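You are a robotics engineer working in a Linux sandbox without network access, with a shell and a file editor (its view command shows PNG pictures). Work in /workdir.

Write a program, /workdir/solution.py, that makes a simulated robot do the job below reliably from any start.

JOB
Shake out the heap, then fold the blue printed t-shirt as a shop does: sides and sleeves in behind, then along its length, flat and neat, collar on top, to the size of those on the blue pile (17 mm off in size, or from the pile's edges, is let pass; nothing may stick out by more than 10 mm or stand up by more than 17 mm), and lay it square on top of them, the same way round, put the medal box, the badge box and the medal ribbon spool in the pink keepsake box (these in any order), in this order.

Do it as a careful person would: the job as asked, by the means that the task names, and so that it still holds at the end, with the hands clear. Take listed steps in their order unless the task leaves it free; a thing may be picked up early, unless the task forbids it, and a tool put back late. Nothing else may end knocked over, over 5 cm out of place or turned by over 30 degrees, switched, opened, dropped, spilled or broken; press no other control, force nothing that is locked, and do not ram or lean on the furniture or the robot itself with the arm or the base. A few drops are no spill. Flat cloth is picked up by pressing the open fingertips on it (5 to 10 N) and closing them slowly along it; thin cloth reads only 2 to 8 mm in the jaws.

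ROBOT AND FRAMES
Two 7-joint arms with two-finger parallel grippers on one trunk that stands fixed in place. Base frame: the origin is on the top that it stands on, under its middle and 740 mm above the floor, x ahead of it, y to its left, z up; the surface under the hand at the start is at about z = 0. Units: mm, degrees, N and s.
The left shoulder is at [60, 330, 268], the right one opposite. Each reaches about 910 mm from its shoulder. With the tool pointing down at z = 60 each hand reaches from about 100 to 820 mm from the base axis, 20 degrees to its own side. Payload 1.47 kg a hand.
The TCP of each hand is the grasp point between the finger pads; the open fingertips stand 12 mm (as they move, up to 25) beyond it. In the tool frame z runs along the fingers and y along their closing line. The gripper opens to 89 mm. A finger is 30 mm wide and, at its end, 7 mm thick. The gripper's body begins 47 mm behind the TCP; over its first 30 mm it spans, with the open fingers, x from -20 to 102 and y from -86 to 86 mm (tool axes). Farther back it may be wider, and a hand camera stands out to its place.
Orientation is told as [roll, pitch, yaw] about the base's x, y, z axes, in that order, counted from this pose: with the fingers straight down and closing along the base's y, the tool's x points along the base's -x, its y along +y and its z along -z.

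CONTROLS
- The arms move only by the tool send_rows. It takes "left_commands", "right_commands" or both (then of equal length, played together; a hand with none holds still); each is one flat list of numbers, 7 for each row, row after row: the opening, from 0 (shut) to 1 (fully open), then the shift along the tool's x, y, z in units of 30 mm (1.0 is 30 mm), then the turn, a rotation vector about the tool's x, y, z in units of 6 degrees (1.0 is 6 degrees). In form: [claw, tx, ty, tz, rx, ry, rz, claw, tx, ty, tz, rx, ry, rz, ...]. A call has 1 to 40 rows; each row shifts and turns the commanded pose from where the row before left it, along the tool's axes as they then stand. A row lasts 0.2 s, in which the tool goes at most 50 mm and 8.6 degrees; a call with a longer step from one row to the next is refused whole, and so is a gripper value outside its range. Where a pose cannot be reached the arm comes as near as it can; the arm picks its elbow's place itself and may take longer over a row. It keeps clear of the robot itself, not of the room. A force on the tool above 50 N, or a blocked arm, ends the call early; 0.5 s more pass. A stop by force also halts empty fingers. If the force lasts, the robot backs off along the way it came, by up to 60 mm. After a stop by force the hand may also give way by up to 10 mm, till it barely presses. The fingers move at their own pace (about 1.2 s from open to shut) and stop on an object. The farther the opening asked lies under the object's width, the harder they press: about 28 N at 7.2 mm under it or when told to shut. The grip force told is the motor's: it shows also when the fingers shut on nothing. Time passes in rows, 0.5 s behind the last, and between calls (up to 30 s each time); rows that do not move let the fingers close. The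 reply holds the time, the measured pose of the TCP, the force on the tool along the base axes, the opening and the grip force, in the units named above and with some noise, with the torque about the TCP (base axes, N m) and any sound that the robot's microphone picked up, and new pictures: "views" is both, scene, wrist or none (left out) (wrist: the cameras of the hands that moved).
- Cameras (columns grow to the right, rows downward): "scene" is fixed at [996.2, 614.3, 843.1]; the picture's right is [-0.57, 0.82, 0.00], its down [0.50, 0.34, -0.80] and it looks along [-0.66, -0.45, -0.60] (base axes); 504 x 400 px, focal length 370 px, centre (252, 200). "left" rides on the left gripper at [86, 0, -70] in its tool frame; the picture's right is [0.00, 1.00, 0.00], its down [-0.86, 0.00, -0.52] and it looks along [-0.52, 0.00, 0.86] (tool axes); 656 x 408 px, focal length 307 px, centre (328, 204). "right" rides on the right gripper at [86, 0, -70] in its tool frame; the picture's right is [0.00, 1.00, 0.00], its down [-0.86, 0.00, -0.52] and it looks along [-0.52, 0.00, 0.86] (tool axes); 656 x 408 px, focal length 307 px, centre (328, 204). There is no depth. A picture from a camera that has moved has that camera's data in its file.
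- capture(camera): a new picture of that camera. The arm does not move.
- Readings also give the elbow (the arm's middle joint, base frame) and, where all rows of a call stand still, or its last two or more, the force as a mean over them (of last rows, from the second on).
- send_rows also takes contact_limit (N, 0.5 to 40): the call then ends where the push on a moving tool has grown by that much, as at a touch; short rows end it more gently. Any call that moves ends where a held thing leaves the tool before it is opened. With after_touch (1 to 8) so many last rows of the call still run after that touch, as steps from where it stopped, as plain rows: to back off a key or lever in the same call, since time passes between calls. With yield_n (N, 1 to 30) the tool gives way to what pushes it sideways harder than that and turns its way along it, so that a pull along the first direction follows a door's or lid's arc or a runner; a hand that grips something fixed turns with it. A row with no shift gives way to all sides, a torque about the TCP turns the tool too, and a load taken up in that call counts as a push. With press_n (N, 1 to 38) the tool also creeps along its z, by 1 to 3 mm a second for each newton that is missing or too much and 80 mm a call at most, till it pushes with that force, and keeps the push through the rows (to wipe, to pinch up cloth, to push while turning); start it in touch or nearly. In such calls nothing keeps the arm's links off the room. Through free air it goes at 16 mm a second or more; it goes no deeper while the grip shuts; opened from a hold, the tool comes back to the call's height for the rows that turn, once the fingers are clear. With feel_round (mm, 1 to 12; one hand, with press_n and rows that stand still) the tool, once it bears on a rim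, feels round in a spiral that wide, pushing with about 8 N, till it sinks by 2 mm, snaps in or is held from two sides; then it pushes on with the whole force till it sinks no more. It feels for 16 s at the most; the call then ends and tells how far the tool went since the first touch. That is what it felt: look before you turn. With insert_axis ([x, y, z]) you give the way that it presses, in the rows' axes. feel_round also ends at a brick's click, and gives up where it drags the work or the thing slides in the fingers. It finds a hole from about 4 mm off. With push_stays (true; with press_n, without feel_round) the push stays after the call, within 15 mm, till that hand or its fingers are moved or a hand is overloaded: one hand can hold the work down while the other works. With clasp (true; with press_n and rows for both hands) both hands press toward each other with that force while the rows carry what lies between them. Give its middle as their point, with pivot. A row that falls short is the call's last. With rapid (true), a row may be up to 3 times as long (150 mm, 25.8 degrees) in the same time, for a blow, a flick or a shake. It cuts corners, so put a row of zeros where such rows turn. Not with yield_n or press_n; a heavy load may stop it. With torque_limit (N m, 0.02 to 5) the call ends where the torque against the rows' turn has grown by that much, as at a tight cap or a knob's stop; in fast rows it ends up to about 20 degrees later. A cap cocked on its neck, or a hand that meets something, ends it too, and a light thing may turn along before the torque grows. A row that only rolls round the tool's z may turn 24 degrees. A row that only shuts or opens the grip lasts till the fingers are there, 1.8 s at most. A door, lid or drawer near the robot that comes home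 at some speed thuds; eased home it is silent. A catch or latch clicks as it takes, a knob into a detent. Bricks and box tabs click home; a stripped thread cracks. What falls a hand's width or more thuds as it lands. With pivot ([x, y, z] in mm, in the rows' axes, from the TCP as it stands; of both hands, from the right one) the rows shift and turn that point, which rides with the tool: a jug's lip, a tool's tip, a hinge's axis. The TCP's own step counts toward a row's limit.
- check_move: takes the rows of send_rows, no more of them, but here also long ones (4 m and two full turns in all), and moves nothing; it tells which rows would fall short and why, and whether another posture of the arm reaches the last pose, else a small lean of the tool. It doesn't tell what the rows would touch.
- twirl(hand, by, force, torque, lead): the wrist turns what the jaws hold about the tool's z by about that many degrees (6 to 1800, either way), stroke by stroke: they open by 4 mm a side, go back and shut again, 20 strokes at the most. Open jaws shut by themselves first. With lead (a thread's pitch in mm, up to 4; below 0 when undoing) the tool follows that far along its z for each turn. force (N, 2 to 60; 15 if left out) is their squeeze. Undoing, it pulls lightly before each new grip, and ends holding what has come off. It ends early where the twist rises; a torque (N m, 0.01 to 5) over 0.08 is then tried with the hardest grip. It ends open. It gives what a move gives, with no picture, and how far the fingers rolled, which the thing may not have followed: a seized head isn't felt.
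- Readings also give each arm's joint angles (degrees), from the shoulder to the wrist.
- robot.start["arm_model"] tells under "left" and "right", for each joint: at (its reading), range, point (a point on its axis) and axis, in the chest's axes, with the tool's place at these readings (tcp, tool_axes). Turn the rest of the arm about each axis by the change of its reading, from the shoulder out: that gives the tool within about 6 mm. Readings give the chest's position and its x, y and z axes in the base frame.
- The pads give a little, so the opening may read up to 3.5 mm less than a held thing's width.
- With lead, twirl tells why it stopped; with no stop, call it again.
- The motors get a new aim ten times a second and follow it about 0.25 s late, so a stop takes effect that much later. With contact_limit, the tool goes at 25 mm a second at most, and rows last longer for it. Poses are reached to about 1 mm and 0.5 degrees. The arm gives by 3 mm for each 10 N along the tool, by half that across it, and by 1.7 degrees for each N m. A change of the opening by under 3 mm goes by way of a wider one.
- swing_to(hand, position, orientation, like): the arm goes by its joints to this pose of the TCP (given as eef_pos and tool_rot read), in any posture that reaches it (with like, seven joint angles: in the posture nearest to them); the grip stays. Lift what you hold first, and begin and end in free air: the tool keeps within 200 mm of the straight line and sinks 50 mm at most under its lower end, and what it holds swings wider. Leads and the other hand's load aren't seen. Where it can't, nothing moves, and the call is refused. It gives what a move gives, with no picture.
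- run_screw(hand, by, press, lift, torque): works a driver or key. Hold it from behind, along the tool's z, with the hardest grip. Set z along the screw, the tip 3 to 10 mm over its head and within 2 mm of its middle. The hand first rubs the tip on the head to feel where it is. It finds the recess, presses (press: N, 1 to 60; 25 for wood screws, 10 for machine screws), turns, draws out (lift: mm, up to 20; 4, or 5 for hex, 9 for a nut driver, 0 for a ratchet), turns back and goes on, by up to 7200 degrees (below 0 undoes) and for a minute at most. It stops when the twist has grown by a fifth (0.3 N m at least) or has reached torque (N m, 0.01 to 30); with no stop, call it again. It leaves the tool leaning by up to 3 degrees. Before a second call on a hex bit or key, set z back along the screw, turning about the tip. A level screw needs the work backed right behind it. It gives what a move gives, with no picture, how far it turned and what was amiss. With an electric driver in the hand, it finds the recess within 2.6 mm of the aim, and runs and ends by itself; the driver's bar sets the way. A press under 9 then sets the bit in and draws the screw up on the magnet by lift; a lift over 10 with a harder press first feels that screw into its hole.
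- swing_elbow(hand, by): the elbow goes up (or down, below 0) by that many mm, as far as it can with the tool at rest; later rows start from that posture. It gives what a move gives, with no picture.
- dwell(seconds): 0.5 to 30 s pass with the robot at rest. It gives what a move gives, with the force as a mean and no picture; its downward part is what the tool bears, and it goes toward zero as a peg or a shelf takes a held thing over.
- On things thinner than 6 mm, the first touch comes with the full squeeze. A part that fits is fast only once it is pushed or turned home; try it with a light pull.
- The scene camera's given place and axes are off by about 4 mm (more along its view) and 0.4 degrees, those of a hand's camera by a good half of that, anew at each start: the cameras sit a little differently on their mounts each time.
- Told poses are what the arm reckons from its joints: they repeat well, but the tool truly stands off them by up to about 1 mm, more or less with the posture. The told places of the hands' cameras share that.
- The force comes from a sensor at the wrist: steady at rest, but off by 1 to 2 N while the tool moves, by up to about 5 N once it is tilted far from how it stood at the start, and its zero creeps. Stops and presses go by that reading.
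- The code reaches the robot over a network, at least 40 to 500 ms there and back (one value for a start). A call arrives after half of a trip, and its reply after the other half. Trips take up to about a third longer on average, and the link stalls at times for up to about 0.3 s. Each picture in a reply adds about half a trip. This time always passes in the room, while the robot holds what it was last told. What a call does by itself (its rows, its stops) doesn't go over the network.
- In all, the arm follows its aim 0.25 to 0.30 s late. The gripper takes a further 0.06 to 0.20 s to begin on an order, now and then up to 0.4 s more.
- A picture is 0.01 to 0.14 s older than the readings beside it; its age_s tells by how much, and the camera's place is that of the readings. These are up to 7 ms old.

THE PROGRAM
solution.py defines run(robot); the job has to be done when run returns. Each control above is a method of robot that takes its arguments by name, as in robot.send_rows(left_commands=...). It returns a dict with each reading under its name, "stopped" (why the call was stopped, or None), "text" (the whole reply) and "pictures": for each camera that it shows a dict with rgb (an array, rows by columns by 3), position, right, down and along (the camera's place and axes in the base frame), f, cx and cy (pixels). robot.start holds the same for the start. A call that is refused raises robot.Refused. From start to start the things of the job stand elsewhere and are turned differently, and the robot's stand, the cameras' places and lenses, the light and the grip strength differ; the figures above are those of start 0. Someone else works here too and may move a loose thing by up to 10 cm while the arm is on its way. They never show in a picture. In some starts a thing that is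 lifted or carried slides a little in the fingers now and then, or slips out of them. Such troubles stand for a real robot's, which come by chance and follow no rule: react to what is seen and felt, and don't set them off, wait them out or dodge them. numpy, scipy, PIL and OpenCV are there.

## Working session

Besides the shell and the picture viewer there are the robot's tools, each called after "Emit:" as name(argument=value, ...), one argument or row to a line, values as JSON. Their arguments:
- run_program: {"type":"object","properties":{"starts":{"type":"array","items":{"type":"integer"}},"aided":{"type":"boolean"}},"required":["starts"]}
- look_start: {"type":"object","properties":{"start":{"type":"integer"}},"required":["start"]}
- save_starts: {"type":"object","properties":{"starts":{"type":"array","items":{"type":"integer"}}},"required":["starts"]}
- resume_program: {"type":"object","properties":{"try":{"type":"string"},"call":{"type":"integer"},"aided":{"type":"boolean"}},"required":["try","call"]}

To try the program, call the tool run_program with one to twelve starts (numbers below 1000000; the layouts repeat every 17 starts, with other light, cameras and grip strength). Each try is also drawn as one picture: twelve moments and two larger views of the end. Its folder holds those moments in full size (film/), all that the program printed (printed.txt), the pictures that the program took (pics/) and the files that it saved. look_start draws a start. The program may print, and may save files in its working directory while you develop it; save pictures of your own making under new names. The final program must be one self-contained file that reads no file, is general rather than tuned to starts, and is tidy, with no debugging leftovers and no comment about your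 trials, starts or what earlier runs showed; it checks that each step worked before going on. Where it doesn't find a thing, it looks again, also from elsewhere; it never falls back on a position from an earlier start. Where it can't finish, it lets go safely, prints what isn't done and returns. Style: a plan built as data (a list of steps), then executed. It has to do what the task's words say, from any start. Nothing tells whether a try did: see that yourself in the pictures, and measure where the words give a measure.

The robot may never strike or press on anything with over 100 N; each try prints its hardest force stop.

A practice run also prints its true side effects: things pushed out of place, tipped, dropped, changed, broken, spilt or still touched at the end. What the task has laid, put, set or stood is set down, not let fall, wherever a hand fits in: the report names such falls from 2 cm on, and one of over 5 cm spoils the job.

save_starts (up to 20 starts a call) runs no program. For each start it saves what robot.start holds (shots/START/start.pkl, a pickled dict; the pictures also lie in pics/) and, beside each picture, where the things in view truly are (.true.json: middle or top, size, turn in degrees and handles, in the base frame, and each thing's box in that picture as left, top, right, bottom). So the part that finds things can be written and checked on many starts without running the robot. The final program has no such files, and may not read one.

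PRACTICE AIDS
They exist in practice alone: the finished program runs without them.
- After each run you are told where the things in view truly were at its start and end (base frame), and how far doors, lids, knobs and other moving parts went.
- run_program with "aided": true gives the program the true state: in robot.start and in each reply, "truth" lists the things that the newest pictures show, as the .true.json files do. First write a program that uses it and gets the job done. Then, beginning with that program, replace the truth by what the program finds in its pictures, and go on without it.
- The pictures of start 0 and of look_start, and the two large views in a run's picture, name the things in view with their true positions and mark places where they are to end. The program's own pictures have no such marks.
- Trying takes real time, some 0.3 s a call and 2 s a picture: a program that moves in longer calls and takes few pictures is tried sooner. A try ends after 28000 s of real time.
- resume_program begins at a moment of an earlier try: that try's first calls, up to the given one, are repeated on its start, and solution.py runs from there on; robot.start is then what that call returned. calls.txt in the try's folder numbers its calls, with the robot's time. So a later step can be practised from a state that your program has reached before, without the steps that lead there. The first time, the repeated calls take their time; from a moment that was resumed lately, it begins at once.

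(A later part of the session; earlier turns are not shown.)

```bash
cd /workdir; cat src/e_open.py
```

```text
    # ------------------------------------------------------------ handling cloth

    def level(self, at, facing, gap):
        """The height of what both fingertips would stand on, or None if only one would be on the board."""
        if not self.board:
            return 0.0
        fingers = self.board.distance(at + facing * (np.arange(-15, 16, 5)[:, None] + 1j * (gap / 2 + 3) * np.array([-1, 0, 1]))).min(0)
        return self.board.top if fingers.max() < -3 else 0.0 if fingers.min() > 6 else None

    def pinch_poses(self, hand, at, closing, slack=30, gap=PINCH_GAP, surface=None, pitch=0.0):
        """(cost, pose) for the ways to pinch here with both fingertips on the same level surface."""
        ways = []
        for cost, pose in stances(hand, at, PINCH_Z, closing, gap, slack, pitch):
            sweep = at + turn(pose.spin) * (np.array([-16, 0, 16])[:, None] + 1j * (gap / 2 + 9) * np.array([-1, 0, 1])).ravel()
            floor = self.level(at, turn(pose.spin), gap) if surface is None else surface
            solids = [self.box, *self.things.values()] + [self.pile] * (surface is None)
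            if floor is not None and within(sweep, TABLE).all() and min(solid.distance(sweep).min() for solid in solids) > 18:
                ways.append((cost, pose.but(z=floor + PINCH_Z + 13 * np.sin(np.radians(abs(pose.lean))))))
        return ways

    def approach(self, spots, idle=True):
        others = {hand: self.aside(hand) for hand in HANDS if idle and hand not in spots}
        near = {hand: pose.but(z=pose.z + 45) for hand, pose in spots.items()}
        for up in (150, 90):
            legs = self.arms.route({**{hand: pose.but(z=pose.z + up) for hand, pose in spots.items()}, **others}) + [near]
            if self.arms.apart(legs, 10.0):
                break
        return legs

    def touch_down(self, spots, idle=True):
        self.arms.travel(lambda: self.approach(spots, idle) + [{**spots, "pace": SLOW}])

    def pinch(self, spots, idle=True, shift=0j, lift=50.0):
        """Presses the fingertips on the cloth and shuts them. With `shift` one finger stands and the other comes to it."""
        arms = self.arms

        def closed_to(share):
            return {hand: pressing(pose.but(at=pose.at + shift * share * pose.gap / 2, gap=pose.gap * (1 - share)))
                    for hand, pose in spots.items()}

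        self.touch_down(closed_to(0), idle)
        slowly = [{**closed_to(share), "rows": 2} for share in (0.3, 0.6, 0.92) if shift]
        arms.move(*slowly, closed_to(1), {hand: pose.but(z=pose.z + lift) for hand, pose in closed_to(1).items()}, pace=Pace(30, 8))
        if not all(self.holds(hand) for hand in spots):
            raise Trouble("the fingers shut on nothing")

    def holds(self, hand):
        return self.arms.now[hand].gap == 0 and self.arms.width(hand) > 0.8

    def release_legs(self, poses, onward, gap=PINCH_GAP):
        """The fingers open while they go on the way the cloth was drawn, so that its edge falls forward."""
        return [{**{hand: pose.but(at=pose.at + by * onward, z=pose.z + up, gap=gap) for hand, pose in poses.items()}, "rows": rows}
                for by, up, rows in ((16, 0, 3), (34, 8, 1), (44, 80, 1))]

    def let_go(self, hands, onward):
        self.arms.move(*self.release_legs(self.arms.shifted(hands), onward))

    def put_down(self):
        """Lays down whatever cloth the hands still hold, and frees them."""
        arms = self.arms
        holding = [hand for hand in HANDS if self.holds(hand)]
        try:
            empty = {hand: self.aside(hand) for hand in HANDS if hand not in holding}
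            if empty:
                arms.go_to(empty)
            if holding and max(arms.now[hand].z for hand in holding) > 120:
                middle = np.mean([arms.now[hand].at for hand in holding])
                arms.move(*[{hand: reach(hand, complex(x, LANE) + arms.now[hand].at - middle, z, arms.now[hand].spin)
                             for hand in holding} for x, z in ((500, 400.0), (320, 40.0))])
        except Trouble as trouble:
            print(f"laying the shirt down: {trouble}")
        for hand in sorted(HANDS, key=lambda hand: SIDE[hand] * arms.now[hand].at.imag):
            free = arms.now[hand].but(gap=max(PINCH_GAP, arms.now[hand].gap))
            crossed = SIDE[hand] * (free.at.imag - LANE) < -100
            if free.z < 130 or free.gap != arms.now[hand].gap:
                with suppress(Trouble):
                    arms.move({hand: free}, *[{hand: moved(hand, free, 130j * SIDE[hand] * crossed, up)} for up in (25, 90)])
        self.trusted = lambda at: at.real > 0

    def shake(self, hands, depth=80.0):
        top, low = self.arms.shifted(hands), self.arms.shifted(hands, up=-depth)
        return [{**leg, "pace": SHAKE} for leg in (low, top, low, top, top)]

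    # ------------------------------------------------------------ opening the shirt out

    def pair(self, spots, middle, swing, span, z):
        """Both hands `span` apart about `middle`, turned by `swing` degrees from how they took hold."""
        across = unit(spots["left"].at - spots["right"].at) * turn(swing)
        return {hand: reach(hand, middle + SIDE[hand] * across * span / 2, z, spots[hand].spin + swing) for hand in HANDS}

    def lift_legs(self, spots):
        left, right = spots["left"].at, spots["right"].at
        swing, middle = wrap(90 - heading(left - right)), (left + right) / 2
        goal = complex(np.clip(middle.real, 400, 470), LANE - 30)
        shares = np.linspace(0, 1, 3 + int(abs(swing) / 30))[1:]
        return swing, goal, [self.pair(spots, middle + (goal - middle) * share, swing * share, abs(left - right) - 8,
                                       150 + (HANG_Z - 150) * share) for share in shares]

    def lay_legs(self, spots, swing, span, lay):
        """The way down onto the table. `lay` is its direction, 1 or -1 along x, and the lane that it keeps to."""
        first, last = LAY_AWAY if lay.real > 0 else LAY_TOWARD
        last -= lay.real * 0.1 * max(0, span - 400)
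        lane = min(lay.imag, 285 - span / 2)
        return [self.pair(spots, complex(first + (last - first) * share, lane), swing, span, z)
                for share, z in ((0, HANG_Z - 20), (0.45, 215.0), (0.85, 45.0), (1, 14.0))]

    def hold_for(self, left, right, lay):
        """Poses in which the hands can pinch at these places, lift the cloth and lay it out; None if there are none."""
        across = 1j * unit(left - right)
        ways = [self.pinch_poses(hand, at, across, 45) for hand, at in zip(HANDS, (left, right))]
        options = sorted(((a + b, {"left": p, "right": q}) for a, p in ways[0][:5] for b, q in ways[1][:5]), key=lambda o: o[0])
        tries = 0
        for _, spots in options:
            if clearance(spots) < 10:
                continue
            swing, _, legs = self.lift_legs(spots)
            legs += self.lay_legs(spots, swing, abs(left - right), lay)
            if any(twist(hand, pose.at, pose.spin) > WRIST_TURN or clearance(leg) < 10 for leg in legs for hand, pose in leg.items()):
                continue
            if self.arms.can(self.approach(spots) + [spots] + legs):
                return spots
            tries += 1
            if tries == 2:
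                break
        return None

    def spread(self, spots, lay, taut=False):
        """Lifts what both hands hold, draws it tight, shakes it and draws it down onto the table."""
        arms = self.arms
        swing, middle, lift = self.lift_legs(spots)
        arms.move(*lift, pace=Pace(65, 12))
        span = abs(spots["left"].at - spots["right"].at) - 8
        if not taut:
            arms.move(self.pair(spots, middle, swing, min(WIDEST, span + 300), HANG_Z), pace=Pace(5, 8), contact_limit=2.5)
            span = abs(arms.now["left"].at - arms.now["right"].at) - 14
            arms.move(self.pair(spots, middle, swing, span, HANG_Z))
        arms.move(*self.shake(HANDS))
        if not all(self.holds(hand) for hand in HANDS):
            raise Trouble("the shirt slipped from a hand")
        arms.move(*self.lay_legs(spots, swing, span + 3, lay))
        end = arms.now["left"].at.real
        self.let_go(HANDS, lay.real)
        self.trusted = lambda at: (end - at.real) * lay.real > 45
        self.draws = 0

    def hang_by_tip(self, cloth):
        """Hangs the cloth from a tip and trails it out; the other hand then takes the far end, and both spread it."""
        arms = self.arms
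        worth = cloth.sharpness() + 0.3 * self.trusted(cloth.line) + 0.1 * np.cos(heading(cloth.normals) / 57.3 - self.chance.uniform(0, 7))
        hand, spot = self.tip_pinch(cloth, worth, HANDS)
        other, lane = OTHER[hand], LANE
        self.pinch({hand: spot})
        arms.move({hand: reach(hand, spot.at, 280.0, spot.spin)}, {hand: reach(hand, complex(520, lane), 560.0)}, pace=BRISK)
        arms.move(*self.shake([hand]), {hand: reach(hand, complex(600, lane), 540.0)}, {hand: reach(hand, complex(430, lane), 310.0)},
                  {hand: reach(hand, complex(230, lane), 60.0), other: self.overhead(complex(500, lane - 190 * SIDE[hand]), 380.0)},
                  pace=Pace(60, 12), views="wrist")
        if not self.holds(hand):
            raise Trouble("the shirt slipped from the hand")
        cloth = self.cloth([arms.pictures()[other]])
        worth = np.abs(cloth.line - arms.now[hand].at) / 100 + cloth.sharpness() - 9 * (cloth.line.real < 380)
        _, tail = self.tip_pinch(cloth, worth, [other], holder=hand)
        self.pinch({other: tail}, idle=False)
        spots = {hand: arms.now[hand], other: tail}
        swing = wrap(90 - heading(spots["left"].at - spots["right"].at))
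        self.spread({side: pose.but(spin=-swing) for side, pose in spots.items()}, complex(-1, lane))

    def tip_pinch(self, cloth, worth, hands, holder=None):
        """The hand and the pose for the worthiest point of the outline that can be pinched."""
        worth = worth.copy()
        for _ in range(12):
            tip = cloth.line[np.argmax(worth)]
            inward = cloth.inward(tip)
            at = tip + (INSET + 2) * inward
            for hand in sorted(hands, key=lambda hand: -SIDE[hand] * (at.imag - 40)):
                for _, pose in self.pinch_poses(hand, at, 1j * inward, 90)[:2]:
                    if abs(pose.lean) < 25 and self.arms.can(self.approach({hand: pose}, holder is None) + [{hand: pose}]):
                        return hand, pose
            worth[np.abs(cloth.line - tip) < 25] = -99
        raise Trouble("no tip of the shirt can be pinched")

    def grip_place(self, cloth, lie, k):
        """Where the k-th grip lies, going by the edge that is really seen there."""
        rim = lie.place(RIM[k])
        return lie.place(GRIPS[k]) + cloth.nearest(rim) - rim

    def pinchable(self, at):
        clear = np.min([solid.distance(at) for solid in (self.box, self.pile, *self.things.values())], 0) > 40
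        return clear & within(at, TABLE) & (np.abs(self.board.distance(at)) > 22 if self.board else True)

    def lay_for(self, cloth, lie, left, right):
        """The direction and the lane in which the shirt, held at these places, comes to lie print down."""
        laid = (lie.place(RIM) - (left + right) / 2) * unit(1j / (left - right))
        onward = np.sign(laid.real.mean()) * (1 if cloth.face_up(lie) else -1)
        laid = -np.conj(laid) if cloth.face_up(lie) else laid
        lanes = np.arange(100.0, 25.0, -5.0)
        room = [self.pile.distance(laid + complex((LAY_AWAY if onward > 0 else LAY_TOWARD)[1], lane)).min() for lane in lanes]
        return complex(onward, lanes[np.argmax(np.minimum(room, -15))])

    def hang_from(self, cloth, lie, places):
        """Spreads the shirt from these two places, if the hands can take them."""
        places = sorted(places, key=lambda at: -at.imag)
        for left, right in (places, places[::-1]):
            lay = self.lay_for(cloth, lie, left, right)
            spots = abs(wrap(heading(left - right) - 90)) < 110 and self.hold_for(left, right, lay)
            if spots:
                self.pinch(spots)
                self.spread(spots, lay, taut=lie.score > 420 or cloth.area > 105000)
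                self.flipped = cloth.face_up(lie)
                return True
        return False

    def by_hem(self, cloth, lie):
        free = cloth.bare(lie) & ROOMY & self.pinchable(lie.place(GRIPS)) & (RIM.imag > 395)
        costs = [np.abs(GRIPS - ideal) + 999 * ~free for ideal in (HEM_GRIP, -np.conj(HEM_GRIP))]
        return (cloth.bare(lie)[HEM].mean() > 0.5 and max(cost.min() for cost in costs) < 70
                and self.hang_from(cloth, lie, [self.grip_place(cloth, lie, np.argmin(cost)) for cost in costs]))

    def by_shoulders(self, cloth, lie):
        own, inside, places = lie.own(cloth.line), cloth.line - INSET * cloth.normals, []
        for side, end in zip((1, -1), cloth.neck(lie) or ()):
            slope = np.abs(heading(side * (own.real - end.real) + 1j * (own.imag - end.imag)) - 30)
            costs = np.abs(np.abs(own - end) - SHOULDER_GRIP + slope) + 999 * ((slope > 40) | ~self.pinchable(inside))
            places += [inside[np.argmin(costs)]] if costs.min() < 35 else []
        return len(places) == 2 and self.hang_from(cloth, lie, places)

    def by_end(self, cloth, lie):
        """Takes the hem's corners or the shoulders, if they lie open; rather the end that was not held last."""
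        ways = (self.by_hem, self.by_shoulders) if self.trusted(lie.place(420j)) else (self.by_shoulders, self.by_hem)
        return any(way(cloth, lie) for way in ways)

    def by_edge(self, cloth, lie):
        """Takes two points of the open edge from which the shirt will hang with the least of it doubled."""
        k = np.flatnonzero(cloth.bare(lie) & ROOMY & self.trusted(lie.place(RIM)) & self.pinchable(lie.place(GRIPS)))
        a, b = (k[index] for index in np.triu_indices(len(k), 1))
        span, along = np.abs(GRIPS[b] - GRIPS[a]), unit(GRIPS[b] - GRIPS[a])
        corners = ((CORNERS - GRIPS[a, None]) / along[:, None]).imag
        doubled = np.minimum(corners.max(1, initial=0), -corners.min(1, initial=0))
        worth = (0.8 * np.minimum(span, 330) - doubled - 0.3 * np.abs(wrap(heading(lie.way * along) - 90, 180))
                 + self.chance.uniform(0, 12, len(a)) - 999 * (span < 150))
        for _ in range(10):
            if len(worth) == 0 or worth.max() < 30:
                break
            best = np.argmax(worth)
            if self.hang_from(cloth, lie, [self.grip_place(cloth, lie, k) for k in (a[best], b[best])]):
                return True
            worth[(np.abs(GRIPS[a] - GRIPS[a[best]]) < 20) & (np.abs(GRIPS[b] - GRIPS[b[best]]) < 20)] = -999
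        return False

    def side_hold(self, cloth, lie, side, insets, legs_from):
        """Poses that pinch the sleeve and the hem's corner of one side, and from which `legs_from` them can be played."""
        ends = []
        for heights, inset, bias in ((range(85, 180, 10), insets[0], 0.0), (range(408, 320, -14), insets[1], 0.7)):
            places = [complex(cloth.extent(lie, side, v) - inset - deeper, v) for v in heights for deeper in (0, 12, 24, 36)]
            places.sort(key=lambda own: -own.real - bias * own.imag)
            ends.append([lie.place(complex(side * own.real, own.imag)) for own in places])
        ends.sort(key=lambda places: places[0].real)

        def first_pose(hand, places, pitch):
            poses = (pose for at in places for _, pose in self.pinch_poses(hand, at, lie.way, 0, pitch=pitch))
            return next((pose for pose in poses if abs(pose.spin) < 90), None)

        def room(spots):
            return min(60, *(clearance({**spots, **leg}) for leg in legs_from(spots))) - 0.3 * sum(abs(p.lean) for p in spots.values())

        options = [{near: first_pose(near, ends[0], pitch), OTHER[near]: first_pose(OTHER[near], ends[1], 0.0)}
                   for near in HANDS for pitch in (0.0, 6.0, 12.0, 18.0)]
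        for spots in sorted((spots for spots in options if all(spots.values())), key=room, reverse=True):
            if self.arms.can(self.approach(spots) + [spots] + legs_from(spots)):
                return spots
        raise Trouble("the shirt's side cannot be pinched")

    def draw_aside(self, cloth, lie, side, distance):
        """Draws the shirt along the table by one side, which unrolls a sleeve that is tucked under on the other."""
        outward = side * lie.way

        def legs_from(spots):
            ways = np.arange(distance, 0, -5.0)[:, None] * outward
            ends = ways + [pose.at for pose in spots.values()]
            room = np.min([solid.distance(ends) for solid in (self.box, self.pile, *self.things.values())], (0, 2))
            way = ways[np.argmax(np.minimum(room, 52)), 0]
            middle = np.mean([pose.at for pose in spots.values()])
            legs = [{hand: moved(hand, pose, way * share + 4 * unit(pose.at - middle), self.floor(pose.at + way) + z - pose.z)
                     for hand, pose in spots.items()} for share, z in ((0.15, 26.0), (0.85, 26.0), (1, 12.0))]
            return legs + self.release_legs(legs[-1], 0.5 * outward)

        spots = self.side_hold(cloth, lie, side, (24.0, INSET), legs_from)
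        self.pinch(spots, lift=16.0)
        self.arms.move(*legs_from({hand: pose.but(gap=0.0) for hand, pose in spots.items()}), pace=Pace(25, 8))
        self.trusted = lambda at: at.real > 0
        self.draws, self.flipped = self.draws + 1, False

    def body_flat(self, cloth, lie):
        neck = cloth.neck(lie)
        return (neck and cloth.hem(lie) - np.mean(neck).imag > (420 if self.flipped else 395) and cloth.area > 110000
                and all(cloth.extent(lie, 1, v) + cloth.extent(lie, -1, v) > 275 for v in (250, 320, 390))
                and len(cloth.flaws(lie)[1]) < 150 and not cloth.face_up(lie) and abs(wrap(heading(lie.way) - 90, 180)) < 20)

    def room_to_left(self, lie):
        """How much farther to the left the flat shirt could lie, and the hands still take its left side."""
        left = np.sign(lie.way.imag)
        grips = lie.place(left * np.array([SLEEVE_TIP.real - 24, HEM_GRIP.real]) + np.array([125j, 408j]))
        shifts = LEFTMOST_LANE[left] - lie.place(MIDDLE).imag - np.arange(0.0, 90.0, 5.0)
        return next((shift for shift in shifts if self.pile.distance(grips + 1j * shift).min() > 50), shifts[-1])

    def unroll_sleeve(self, cloth, lie):
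        """Draws the shirt aside if a sleeve is tucked in or has no room. Returns whether it did."""
        left, room = np.sign(lie.way.imag), self.room_to_left(lie)
        short = {side: SLEEVE_TIP.real - cloth.extent(lie, side, 135.0, 45.0) for side in (1, -1)}
        needed = {side: min(2 * short[side] + 15, 150.0) * (short[side] > 22) for side in short}
        if needed[left] or needed[-left] > max(room, 0) + 15 or room < -15:
            self.draw_aside(cloth, lie, -left, max(needed[left], needed[-left] - room, 15 - room))
        elif needed[-left]:
            self.draw_aside(cloth, lie, left, max(needed[-left], min(room, 70 - lie.place(MIDDLE).imag)))
        else:
            return False
        return True

    def open_out(self, weak=5):
        """Shakes the heap out till the shirt lies flat and print down, its length toward the robot."""
        self.find_board()
        self.folded, self.draws = [], 0
        for _ in range(ROUNDS):
            try:
                cloth = self.look()
                lie = (cloth.lies(self.trusted) or [None])[0]
                if lie and self.body_flat(cloth, lie):
                    if self.draws >= 4 or not self.unroll_sleeve(cloth, lie):
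                        self.lie = lie
                        return
                    continue
                weak = 0 if lie and lie.score > 380 else weak + 1
                if not (lie and lie.score > 230 and weak < 5 and (self.by_end(cloth, lie) or self.by_edge(cloth, lie))):
                    weak = 1
                    self.hang_by_tip(cloth)
            except Trouble as trouble:
                print(f"opening the shirt out: {trouble}")
                self.put_down()
        raise Trouble("the shirt would not lie flat")
```

```bash
cd /workdir; cat src/f_fold.py src/g_plan.py
```

```text
    # ------------------------------------------------------------ folding

    def arch(self, spots, inward, line, end_z):
        """Legs that carry pinched cloth over a fold line, which goes through the place `line`, and let it go."""
        legs = []
        for angle in np.linspace(0, np.pi, 9)[1:]:
            leg = {}
            for hand, pose in spots.items():
                radius = ((line - pose.at) / inward).real
                z = max(pose.z + 12, ARCH * radius * np.sin(angle) + end_z * angle / np.pi)
                leg[hand] = reach(hand, pose.at + inward * radius * (1 - np.cos(angle)), z, pose.spin, 0.0,
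                                  pose.lean - inward * FOLD_LEAN * angle / np.pi)
            legs.append(leg)
        return legs + self.release_legs(legs[-1], 0.6 * inward, 20.0)

    def carry_over(self, held, inward, line, end_z):
        legs = self.arch(held, inward, line, end_z)
        self.arms.move(*legs[:-3], pace=Pace(30, 8))
        if not all(self.holds(hand) for hand in held):
            raise Trouble("the cloth slipped from a hand")
        self.arms.move(*legs[-3:])

    def fold_side(self, hand):
        """Folds in the side, with its sleeve, that lies toward this hand."""
        cloth = self.look()
        lie = self.lie = cloth.follow(self.lie, (np.abs(RIM.real) < 85) | ~np.isin(np.sign(RIM.real), self.folded))
        if lie.score < 300:
            raise Trouble("the shirt no longer lies flat")
        side = SIDE[hand] * np.sign(lie.way.imag)
        inward, line = -side * lie.way, lie.place(side * FOLD_LINE)
        spots = self.side_hold(cloth, lie, side, (18.0, 8.0), lambda spots: self.arch(spots, inward, line, 14.0))
        self.pinch(spots, shift=inward, lift=12.0)
        held = self.arms.shifted(HANDS, up=-12.0)
        sleeve = min(HANDS, key=lambda hand: lie.own(held[hand].at).imag)
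        droop = np.clip(lie.own(held[sleeve].at).imag - SLEEVE_TIP.imag, 0, 18)
        held[sleeve] = held[sleeve].but(at=held[sleeve].at - 1j * lie.way * droop)
        self.carry_over(held, inward, line, 14.0)
        self.folded.append(side)

    def measure(self, cloth, way, length, slack):
        """Takes the folded shirt as a block that points about this way from its collar, and checks its size and edges."""
        self.packet = cloth.block(way)
        beyond = self.packet.distance(cloth.line).max()
        if max(abs(self.packet.length - length), abs(self.packet.width - PILE_SIZE[1]), beyond) > slack:
            raise Trouble(f"the folded shirt is {self.packet.length:.0f} by {self.packet.width:.0f} mm, and {beyond:.0f} mm stick out")
        return self.packet

    def end_pinch(self, hand, at, closing, gap):
        """The pose that pinches here with the camera on the hand's own side."""
        ways = [pose for _, pose in self.pinch_poses(hand, at, closing, 0, gap, self.floor(at))]
        if not ways:
            raise Trouble("the shirt's end cannot be pinched")
        return min(ways, key=lambda pose: abs(pose.spin - 90 * SIDE[hand]))

    def fold_length(self):
        """Folds the hem up to the shoulders."""
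        strip = self.measure(self.look(8.0), 1j * self.lie.way, HEM_CORNER.imag, 30)
        leftward = 1j * strip.way * np.sign(strip.way.real)
        spots = {}
        for hand in HANDS:
            outward = SIDE[hand] * leftward
            pose = self.end_pinch(hand, strip.at + strip.way * (strip.length / 2 - 12) + 64 * outward, strip.way, PINCH_GAP)
            spots[hand] = pose.but(lean=pose.lean - 6 * outward, z=pose.z + 1)
        self.pinch(spots, shift=-strip.way, lift=12.0)
        self.carry_over(self.arms.shifted(HANDS, up=-12.0), -strip.way, strip.at + strip.way * (LENGTH_LINE - strip.length / 2), 24.0)

    # ------------------------------------------------------------ onto the pile

    def slide(self, to, swing, floor, push):
        """Presses the open fingertips on the middle of the folded shirt, and so slides and turns it."""
        arms, at = self.arms, self.packet.at
        spins = wrap(heading(self.packet.way), 90) + np.arange(-180, 181, 90)
        spin = min(spins, key=lambda spin: max(twist("left", at, spin), twist("left", to, spin + swing)))
        first, last = (pressing(reach("left", place, floor + 12, angle, STROKE)) for place, angle in ((at, spin), (to, spin + swing)))
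        self.touch_down({"left": first})
        arms.move({"rows": 4}, {"left": last, "rows": 3}, {"rows": 2}, pace=Pace(12, 7), press_n=push)
        arms.move(arms.shifted(["left"], up=90), {"rows": 2})
        arms.take_bearings("left")

    def turn_round(self):
        """Turns the folded shirt on the table till it lies the other way round than the pile, as it is laid over onto it."""
        way = self.packet.way
        for _ in range(4):
            cloth = self.look(10.0)
            packet = self.measure(cloth, way, PILE_SIZE[0], 30)
            swing = heading(-self.pile.way / packet.way)
            if abs(swing) < 32 and abs(packet.way.imag) < 0.4:
                return cloth
            swing = heading(-1 / packet.way)
            self.slide(TURNING_PLACE, 1.05 * swing, 0.0, 5.0)
            way = -1
        raise Trouble("the folded shirt would not be turned")

    def take_corners(self):
        """Pinches all layers at both corners of the open end: the outer fingers stand on the table and come to the inner."""
        for deeper in (0.0, 1.0, 2.0):
            cloth = self.turn_round()
            packet, spots = self.packet, {}
            out, hem = -packet.way, 2 * packet.length - HEM_CORNER.imag + 16
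            own = (cloth.line - packet.at) / out
            for hand in HANDS:
                across = CORNER_HOLD * SIDE[hand]
                edge = np.median(own.real[(own.real > 0) & (np.abs(own.imag - across) < 14)]) - 3
                gap = np.clip(edge - packet.length / 2 + hem + 20 + 4 * deeper, 45, 78)
                pose = self.end_pinch(hand, packet.at + out * complex(edge - gap / 2, across), out, gap)
                spots[hand] = pose.but(lean=out * complex(-np.degrees(5 / gap), CORNER_LEAN[hand]),
                                       z=self.floor(pose.at) + 2.5 - deeper + abs(CORNER_LEAN[hand]) / 5)
            self.pinch(spots, shift=-out, lift=20.0)
            if min(self.arms.width(hand) for hand in HANDS) > ALL_LAYERS or deeper == 2:
                return
            self.arms.move(*self.collar_release(self.arms.shifted(HANDS, up=-10.0), out))

    def collar_release(self, poses, onward):
        return [{**{hand: pose.but(at=pose.at + by * onward, z=pose.z + up, gap=30.0) for hand, pose in poses.items()}, "rows": rows}
                for by, up, rows in ((14, 0, 3), (64, 0, 3), (76, 8, 1), (80, 80, 1))]

    def stack_legs(self, held):
        """The ways up from the table, over to the pile with a little swing, and down onto it, and their directions."""
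        pile, packet = self.pile, self.packet
        middle, out = (held["left"].at + held["right"].at) / 2, -packet.way
        hang = packet.length / 2 + ((middle - packet.at) / out).real
        high = hang + 35

        def pair(at, z, way, pitch):
            return {hand: slanted(hand, at + (pose.at - middle) * way / out, z, way, CORNER_LEAN[hand], pitch) for hand, pose in held.items()}

        places = pile.at + pile.way * (packet.length / 2 - np.arange(30, 70))
        right = places + (held["right"].at - middle) * pile.way / out
        far = places[np.argmin(np.maximum(np.abs(right - SHOULDER["right"]), LONGEST_REACH))]
        lifted, ready = middle - 0.8 * hang * out, far - 110 * pile.way
        carry = [pair(middle - out * hang * back, z, out, 0.0) for back, z in ((0.12, 0.5 * hang), (0.5, 0.9 * hang), (0.8, PILE_TOP + high))]
        carry += [pair(lifted + (ready - lifted) * share, PILE_TOP + high, out * (pile.way / out) ** share, 40 * share) for share in (0.3, 0.6)]
        poised = pair(far, PILE_TOP + high, pile.way, 40.0)
        swing = [{hand: pose.but(at=pose.at - back * pile.way, z=PILE_TOP + z) for hand, pose in poised.items()}
                 for back, z in ((110, high), (0, high), (15, 0.78 * hang), (60, 0.62 * hang))]
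        end = pile.at + pile.way * (packet.length / 2 - hang)
        down = [pair(end + (far - end) * back, PILE_TOP + z, pile.way, pitch) for back, z, pitch in ((0.25, 45, 30.0), (0, 18, 20.0))]
        return carry + [swing[0], {"rows": 4}], swing[1:], down

    def stack(self):
        """Lifts the folded shirt by its open end, swings the fold out beyond its place and draws it back onto the pile."""
        arms = self.arms
        self.pile = self.find_pile(self.views({"left": self.pile.at - 30}, 400.0)["left"]) or self.pile
        self.take_corners()
        carry, swing, down = self.stack_legs(arms.shifted(HANDS))
        arms.move(*carry, pace=Pace(30, 8))
        if not all(self.holds(hand) for hand in HANDS):
            raise Trouble("the folded shirt slipped from a hand")
        self.on_pile = True
        arms.move(*[{**leg, "pace": SHAKE} for leg in swing], *down, pace=SLOW)
        arms.move(*self.collar_release(down[-1], -self.pile.way))

    def look_at_pile(self):
        self.arms.go_to({"right": self.aside("right")})
        picture = self.views({"left": self.pile.at - 20}, 250.0)["left"]
        cloth = Cloth([picture], self.pile.distance(GRID) < 90, PILE_TOP + 12)
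        if len(cloth.printed) < 200 or ((cloth.printed.mean() - self.pile.at) / self.pile.way).real < 0:
            raise Trouble("the shirt does not lie print up on the pile")
        return self.measure(cloth, self.pile.way, PILE_SIZE[0], 40)

    def pat_flat(self):
        packet = self.look_at_pile()
        places = [packet.at + packet.way * complex(along, across * sign) for along, sign in zip(np.linspace(92, -78, 6), (1, -1) * 3)
                  for across in (28, -28)]
        pats = [pressing(reach("left", at, PILE_TOP + 8, heading(packet.way), STROKE)) for at in places]
        self.touch_down({"left": pats[0]})
        self.arms.move(*[{"left": pat.but(z=pat.z + up), "rows": rows} for pat in pats for up, rows in ((36, 2), (0, 2), (0, 1), (36, 1))][3:],
                       {"left": pats[-1].but(z=PILE_TOP + 90)})

    # ------------------------------------------------------------ starting over and ending

    def take_off_pile(self):
        """Lifts a badly laid shirt off the pile, for a fresh start."""
        arms = self.arms
        ways = self.pinch_poses("left", self.pile.at - 40j * self.pile.way, self.pile.way, 45, 60.0, PILE_TOP + 2)
        spot = min(ways, key=lambda way: way[0])[1]
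        self.pinch({"left": spot})
        arms.move({"left": reach("left", spot.at, 520.0, spot.spin)}, {"left": reach("left", complex(540, LANE), 520.0, spot.spin)})
        self.put_down()

    def shake_out(self):
        if self.on_pile:
            self.on_pile = False
            self.take_off_pile()
        self.open_out()

    def check_box(self):
        picture = self.find_box()
        for name in KEEPSAKES:
            thing = self.spot(name, picture) or self.search(name)
            if self.box.distance(thing.at) > 0:
                self.put_in_box(name)

    def withdraw(self):
        self.arms.go_to({hand: self.aside(hand) for hand in HANDS})

    def let_go_safely(self):
        for action in (self.release_keepsake if self.arms.width("right") > 15 else self.put_down, self.put_down, self.withdraw):
            try:
                action()
            except Trouble as trouble:
                print(f"letting go: {trouble}")


# A step that fails is followed by the step `back_to`, or else by itself, `tries` times at the most.
Step = namedtuple("Step", "name action arguments back_to tries", defaults=((), None, 3))
SHAKE_OUT = "shake the shirt out and lay it flat"
PLAN = [
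    Step("find the pile and the keepsake box", Job.survey),
    *[Step(f"stand the {name} out of the shirt's way", Job.set_aside, (name,)) for name in KEEPSAKES],
    Step(SHAKE_OUT, Job.shake_out, tries=2),
    Step("fold one side in", Job.fold_side, ("left",), SHAKE_OUT),
    Step("fold the other side in", Job.fold_side, ("right",), SHAKE_OUT),
    Step("fold the shirt along its length", Job.fold_length, (), SHAKE_OUT),
    Step("lay the shirt on the pile", Job.stack, (), SHAKE_OUT),
    Step("pat it flat", Job.pat_flat, (), SHAKE_OUT),
    Step("see that it lies square on the pile", Job.look_at_pile, (), SHAKE_OUT),
    *[Step(f"put the {name} in the keepsake box", Job.put_in_box, (name,)) for name in KEEPSAKES],
    Step("see that all three lie in the box", Job.check_box),
    Step("draw the hands back", Job.withdraw),
]


def run(robot):
    job, names = Job(robot), [step.name for step in PLAN]
    failures, index = dict.fromkeys(names, 0), 0
    while index < len(PLAN):
        step = PLAN[index]
        try:
            step.action(job, *step.arguments)
            index += 1
        except Trouble as trouble:
            print(f"could not {step.name}: {trouble}")
            job.let_go_safely()
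            failures[step.name] += 1
            if failures[step.name] == step.tries:
                print("Not done: " + "; ".join(names[index:]))
                return
            index = names.index(step.back_to or step.name)
    print("The job is done.")
```

```bash
cd /workdir; cat src/a_rig.py
```

```text
"""Shake out a t-shirt, fold it and lay it on the pile, then put three keepsakes in their box.

Places on the table are complex numbers, x + iy in mm of the base frame. Directions are complex numbers of length 1.
"""
from collections import namedtuple
from contextlib import suppress
from itertools import permutations

import cv2
import numpy as np
from scipy import ndimage as ndi
from scipy.optimize import least_squares
from scipy.spatial import cKDTree
from scipy.spatial.transform import Rotation


class Trouble(Exception):
    """A move or a step did not come out as meant."""


class OutOfReach(Trouble):
    """An arm could not follow its rows."""


def turn(degrees):
    return np.exp(1j * np.radians(degrees))


def heading(z):
    return np.angle(z, deg=True)


def unit(z):
    return z / (np.abs(z) + 1e-9)


def wrap(angle, period=360.0):
    return (angle + period / 2) % period - period / 2


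def xy(z):
    return np.stack([np.real(z), np.imag(z)], -1)


def xyz(z, height):
    return np.stack(np.broadcast_arrays(np.real(z), np.imag(z), height), -1).astype(float)


# ---------------------------------------------------------------- arms

HANDS = ("left", "right")
SIDE = {"left": 1, "right": -1}
OTHER = {"left": "right", "right": "left"}
SHOULDER = {"left": 60 + 330j, "right": 60 - 330j}
SHOULDER_Z = 268.0
FINGER = 25.0                   # from the TCP to the tips of nearly shut fingers
STROKE = 89.0
WRIST_BACK, WRIST_IN, UPPER_ARM, FOREARM = 247.0, 76.0, 297.0, 351.0
NEAREST, FARTHEST = 262.0, 615.0
WRIST_TURN = 160.0
DOWN = np.diag([-1.0, 1.0, -1.0])

Pace = namedtuple("Pace", "mm degrees")
SLOW, STEADY, BRISK, SHAKE = Pace(20, 8), Pace(45, 8), Pace(80, 17), Pace(148, 24)


class Pose(namedtuple("Pose", "at z spin lean gap")):
    """Fingertips at (at, z), the camera on side `spin`, the fingers leaning by `lean` degrees, `gap` mm apart."""

    def axes(self):
        tilt = Rotation.from_rotvec(np.radians([np.imag(self.lean), -np.real(self.lean), 0]))
        return (tilt * Rotation.from_euler("z", 180 + self.spin, degrees=True)).as_matrix() @ DOWN

    def tcp(self):
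        return xyz(self.at, self.z) - FINGER * self.axes()[:, 2]

    def but(self, **changes):
        return self._replace(**changes)

    def toward(self, goal, share):
        return Pose(*(a + (b - a) * share for a, b in zip(self, goal)))


def pressing(pose):
    """The pose lowered by as much as the fingertips draw back at its opening."""
    return pose.but(z=pose.z - np.interp(pose.gap, (35, 44, 62, 89), (0, 1.3, 4.3, 12.6)))


def wrist_place(at, z, lean):
    back, tilt = WRIST_BACK + FINGER, np.radians(np.abs(lean))
    return at - back * np.sin(tilt) * unit(lean), z + back * np.cos(tilt)


def overreach(hand, at, z, lean):
    """By how many mm the wrist would be too far from its shoulder or too near to it."""
    wrist, height = wrist_place(at, z, lean)
    arm, tilt = wrist - SHOULDER[hand], np.radians(np.abs(lean))
    along = np.real(arm * np.conj(unit(lean))) * np.sin(tilt) - (height - SHOULDER_Z) * np.cos(tilt)
    across = np.sqrt(np.maximum(np.abs(arm) ** 2 + (height - SHOULDER_Z) ** 2 - along ** 2, 0))
    return np.maximum(0, np.maximum(np.hypot(along, across - WRIST_IN) - FARTHEST, NEAREST - np.abs(arm)))


def twist(hand, at, spin):
    return abs(spin - heading(at - SHOULDER[hand]))


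def reach(hand, at, z, spin=0.0, gap=0.0, lean=0j):
    """The pose at this place that leans no more, beyond `lean`, than the arm's length asks for."""
    extra = np.concatenate([-np.arange(45.0), np.arange(80.0) * unit(at - SHOULDER[hand])])
    return Pose(at, z, spin, lean + extra[np.argmin(10 * overreach(hand, at, z, lean + extra) + np.abs(extra))], gap)


def moved(hand, pose, by=0j, up=0.0):
    return reach(hand, pose.at + by, pose.z + up, pose.spin, pose.gap, pose.lean)


def slanted(hand, at, z, way, roll, pitch):
    """The pose whose shut pads stay square to `way`, as near to this roll to the left and this pitch as the arm allows."""
    rolls, pitches = np.meshgrid(roll + np.arange(-30.0, 61.0, 2.0), pitch + np.arange(-40.0, 61.0, 2.0))
    a, b = np.radians(rolls), np.radians(pitches)
    leans = way * unit(np.cos(a) * np.sin(b) + 1j * np.sin(a)) * np.degrees(np.arccos(np.cos(a) * np.cos(b)))
    k = np.argmin(3 * np.maximum(overreach(hand, at, z, leans), 8) + np.abs(rolls - roll) + 0.4 * np.abs(pitches - pitch))
    spin = heading(way) + 90 * SIDE[hand] + 2 * np.degrees(np.arctan(np.tan(a.flat[k] / 2) * np.tan(b.flat[k] / 2)))
    return Pose(at, z, spin, leans.flat[k], 0.0)


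def stances(hand, at, z, closing, gap, slack=0, pitch=0.0):
    """(cost, pose) for the ways to stand with both fingertips level, closing within `slack` degrees of `closing`."""
    pitches = np.arange(-40.0, 41.0, 2.0)
    found = []
    for off in range(-slack, slack + 1, 15):
        for spin in wrap(heading(closing) + 90 + off, 180) + np.array([-180, 0, 180]):
            costs = 10 * overreach(hand, at, z, pitches * turn(spin)) + np.abs(pitches - pitch)
            k = np.argmin(costs)
            if costs[k] < 60 and twist(hand, at, spin) < WRIST_TURN:
                found.append((costs[k] + 0.7 * abs(off) + 0.02 * abs(spin), Pose(at, z, spin, pitches[k] * turn(spin), gap)))
    return sorted(found, key=lambda way: way[0])


def hull(hand, pose):
    """Centres and radii of balls that cover an arm."""
    R, tcp, shoulder = pose.axes(), pose.tcp(), xyz(SHOULDER[hand], SHOULDER_Z)
    head = tcp - WRIST_BACK * R[:, 2]
    inward = np.cross(np.cross(R[:, 2], shoulder - head), R[:, 2])
    wrist = head + WRIST_IN * inward / np.linalg.norm(inward)
    span = np.linalg.norm(wrist - shoulder)
    way = (wrist - shoulder) / span
    up = np.cross(np.cross(way, (0, 0, 1)), way)
    along = (UPPER_ARM ** 2 - FOREARM ** 2 + span ** 2) / (2 * span)
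    elbow = shoulder + along * way + np.sqrt(max(0, UPPER_ARM ** 2 - along ** 2)) * up / np.linalg.norm(up)
    housing, half = shoulder + (45, -55 * SIDE[hand], 82), 40 + 0.18 * pose.gap
    rods = [(tcp + R @ (0, -pose.gap / 2, 10), tcp + R @ (0, pose.gap / 2, 10), 18, 2),
            (tcp + R @ (0, -half, -55), tcp + R @ (0, half, -55), 32, 4),
            (tcp + R @ (30, 0, -70), tcp + R @ (78, 0, -70), 32, 3),
            (tcp + R @ (0, 0, -100), tcp + R @ (0, 0, -160), 46, 3),
            (tcp + R @ (0, 0, -190), head, 54, 3), (head, wrist, 48, 3), (wrist, elbow, 32, 12),
            (elbow, shoulder, 24, 6), (housing, housing, 52, 1)]
    return (np.vstack([np.linspace(a, b, count) for a, b, _, count in rods]),
            np.concatenate([[radius] * count for _, _, radius, count in rods]))


def clearance(poses):
    (a, ra), (b, rb) = (hull(hand, poses[hand]) for hand in HANDS)
    return (np.linalg.norm(a[:, None] - b, axis=2) - ra[:, None] - rb).min()


class Arms:
    """Moves the hands through legs. A leg maps a hand to its pose at the leg's end; "rows" gives its least rows."""

    def __init__(self, robot):
        self.robot = robot
        self.reply = robot.start
        self.now = {}
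        for hand in HANDS:
            self.now[hand] = self.measured(hand, -170.0 * SIDE[hand], min(STROKE, self.width(hand)))

    def width(self, hand):
        return self.reply[hand + "_gripper_width"]

    def force(self, hand):
        return np.array(self.reply[hand + "_wrist_force"])

    def measured(self, hand, spin_near, gap):
        R = Rotation.from_euler("xyz", self.reply[hand + "_tool_rot"], degrees=True).as_matrix() @ DOWN
        tip = np.array(self.reply[hand + "_eef_pos"]) + FINGER * R[:, 2]
        lean = np.degrees(np.arccos(min(1.0, -R[2, 2]))) * unit(complex(R[0, 2], R[1, 2]))
        spun = Pose(0j, 0.0, 0.0, lean, 0.0).axes().T @ R
        spin = spin_near + wrap(-heading(complex(spun[0, 0], spun[1, 0])) - spin_near)
        return Pose(complex(*tip[:2]), tip[2], spin, lean, gap)

    def tracks(self, legs, pace):
        tracks = {hand: [self.now[hand]] for hand in HANDS if any(hand in leg for leg in legs)}
        for leg in legs:
            spans = {hand: (track[-1], leg.get(hand, track[-1])) for hand, track in tracks.items()}
            step, rows = leg.get("pace", pace), leg.get("rows", 1)
            for a, b in spans.values():
                rows = max(rows, np.linalg.norm(a.tcp() - b.tcp()) / step.mm,
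                           1.03 * np.hypot(a.spin - b.spin, abs(a.lean - b.lean)) / step.degrees)
            rows = int(np.ceil(rows - 1e-6))
            for hand, (a, b) in spans.items():
                tracks[hand] += [a.toward(b, k / rows) for k in range(1, rows + 1)]
        return tracks

    @staticmethod
    def commands(tracks):
        out = {}
        for hand, track in tracks.items():
            rows = []
            for a, b in zip(track, track[1:]):
                R = a.axes()
                rows += [np.clip(b.gap / STROKE, 0, 1), *(R.T @ (b.tcp() - a.tcp()) / 30),
                         *(Rotation.from_matrix(R.T @ b.axes()).as_rotvec(degrees=True) / 6)]
            out[hand + "_commands"] = [float(v) for v in rows]
        return out

    def apart(self, legs, margin=0.0):
        """Whether the arms keep clear of each other along these legs."""
        tracks = self.tracks([{**leg, "pace": Pace(35, 15)} for leg in legs], None)
        least = min(margin, clearance(self.now) - 2)
        return all(clearance({**self.now, **dict(zip(tracks, poses))}) > least for poses in zip(*tracks.values()))

    def can(self, legs):
        """Whether these legs can be played to their end."""
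        if not self.apart(legs, 10.0):
            return False
        tracks = self.tracks([{**leg, "pace": Pace(140, 40), "rows": 1} for leg in legs], None)
        try:
            return "every row is in reach" in self.robot.check_move(**self.commands({h: t[:41] for h, t in tracks.items()}))["text"]
        except self.robot.Refused:
            return False

    def route(self, goal):
        """Legs through free air to the goal: low hands first go up, and the arms keep apart."""
        def raised(z):
            return {hand: moved(hand, self.now[hand], up=max(0.0, z - self.now[hand].z)) for hand in goal}

        def via(place, hands=HANDS):
            return [{hand: reach(hand, place(self.now[hand].at, pose.at, SIDE[hand]), max(pose.z, 150.0), pose.spin, pose.gap)
                     for hand, pose in goal.items() if hand in hands}]

        def wider(poses):
            return [{hand: moved(hand, poses[hand], 70j * SIDE[hand]) for hand in goal}]

        def out(z):
            return [{hand: moved(hand, pose, 1j * (60 + 200 * SIDE[hand] - pose.at.imag)) for hand, pose in raised(z).items()}]

        low = any(self.now[hand].z < 130 for hand in goal)
        start = [raised(150.0)] * low
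        beside = via(lambda a, b, side: complex(b.real, 60 + 230 * side))
        detours = [start, start + wider(raised(150.0)), start + wider(goal), start + wider(raised(150.0)) + wider(goal),
                   start + via(lambda a, b, side: complex(a.real, b.imag)), start + via(lambda a, b, side: complex(b.real, a.imag)),
                   [raised(85.0)] * low + out(85.0), [raised(85.0)] * low + out(85.0) + beside, wider(raised(60.0))]
        detours += [start + [{hand: goal[hand]}] for hand in goal]
        for margin in (10.0, 0.0):
            for detour in detours:
                if self.apart(detour + [goal], margin):
                    return detour + [goal]
        return start + [goal]

    def move(self, *legs, pace=STEADY, views=None, **options):
        """Plays the legs. Returns whether a contact_limit ended them; any other early end is a Trouble."""
        if not self.apart(legs):
            raise Trouble("the arms would meet")
        tracks = self.tracks(legs, pace)
        count = len(next(iter(tracks.values()))) - 1
        if any(leg.get("pace", pace).mm > 50 for leg in legs):
            options["rapid"] = True
        for first in range(0, count, 40):
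            part = {hand: track[first:first + 41] for hand, track in tracks.items()}
            if views and first + 40 >= count:
                options["views"] = views
            try:
                self.reply = self.robot.send_rows(**self.commands(part), **options)
            except self.robot.Refused as refusal:
                raise Trouble(f"a move was refused: {refusal}")
            stopped, short = self.reply["stopped"], "out of reach" in self.reply["text"]
            for hand, track in part.items():
                self.now[hand] = track[-1]
                here = self.reply[hand + "_eef_pos"]
                if stopped or short or np.linalg.norm(track[-1].tcp() - here) > 25:
                    last = min(track[:0:-1], key=lambda pose: np.linalg.norm(pose.tcp() - here))
                    self.now[hand] = self.measured(hand, last.spin, last.gap)
            if stopped:
                if "contact_limit" in options and "change" in stopped:
                    return True
                raise Trouble(stopped)
            if short:
                raise OutOfReach("a pose was out of reach")
        return False

    def unwind(self, hand, beyond):
        """Gives a raised, empty arm its plain posture again if its joints have wound up by more than this."""
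        pose, joints = self.now[hand], self.reply[hand + "_joint angles"]
        if pose.z > 130 and pose.gap > 0 and max(abs(joints[2]), abs(joints[4])) > beyond:
            bearing = heading(pose.at - SHOULDER[hand])
            plain = [-SIDE[hand] * bearing, -20, 0, 115, 0, 85, SIDE[hand] * (pose.spin - bearing)]
            orientation = Rotation.from_matrix(pose.axes() @ DOWN).as_euler("xyz", degrees=True)
            with suppress(self.robot.Refused):
                self.reply = self.robot.swing_to(hand=hand, position=pose.tcp().tolist(), orientation=orientation.tolist(),
                                                 like=[float(angle) for angle in plain])

    def travel(self, legs_from_here, views=None):
        """Plays legs that begin in free air. If a joint runs out, the arms are unwound and try once more."""
        try:
            self.move(*legs_from_here(), pace=BRISK, views=views)
        except OutOfReach:
            for hand in HANDS:
                self.unwind(hand, 30)
            self.move(*legs_from_here(), pace=BRISK, views=views)

    def go_to(self, goal, *further, views=None):
        self.travel(lambda: self.route(goal) + list(further), views)

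    def take_bearings(self, hand):
        self.now[hand] = self.measured(hand, self.now[hand].spin, self.now[hand].gap)

    def shifted(self, hands, by=0j, up=0.0, **changes):
        return {hand: self.now[hand].but(at=self.now[hand].at + by, z=self.now[hand].z + up, **changes) for hand in hands}

    def pictures(self):
        return {name: {key: np.asarray(value) for key, value in picture.items()} for name, picture in self.reply["pictures"].items()}
```

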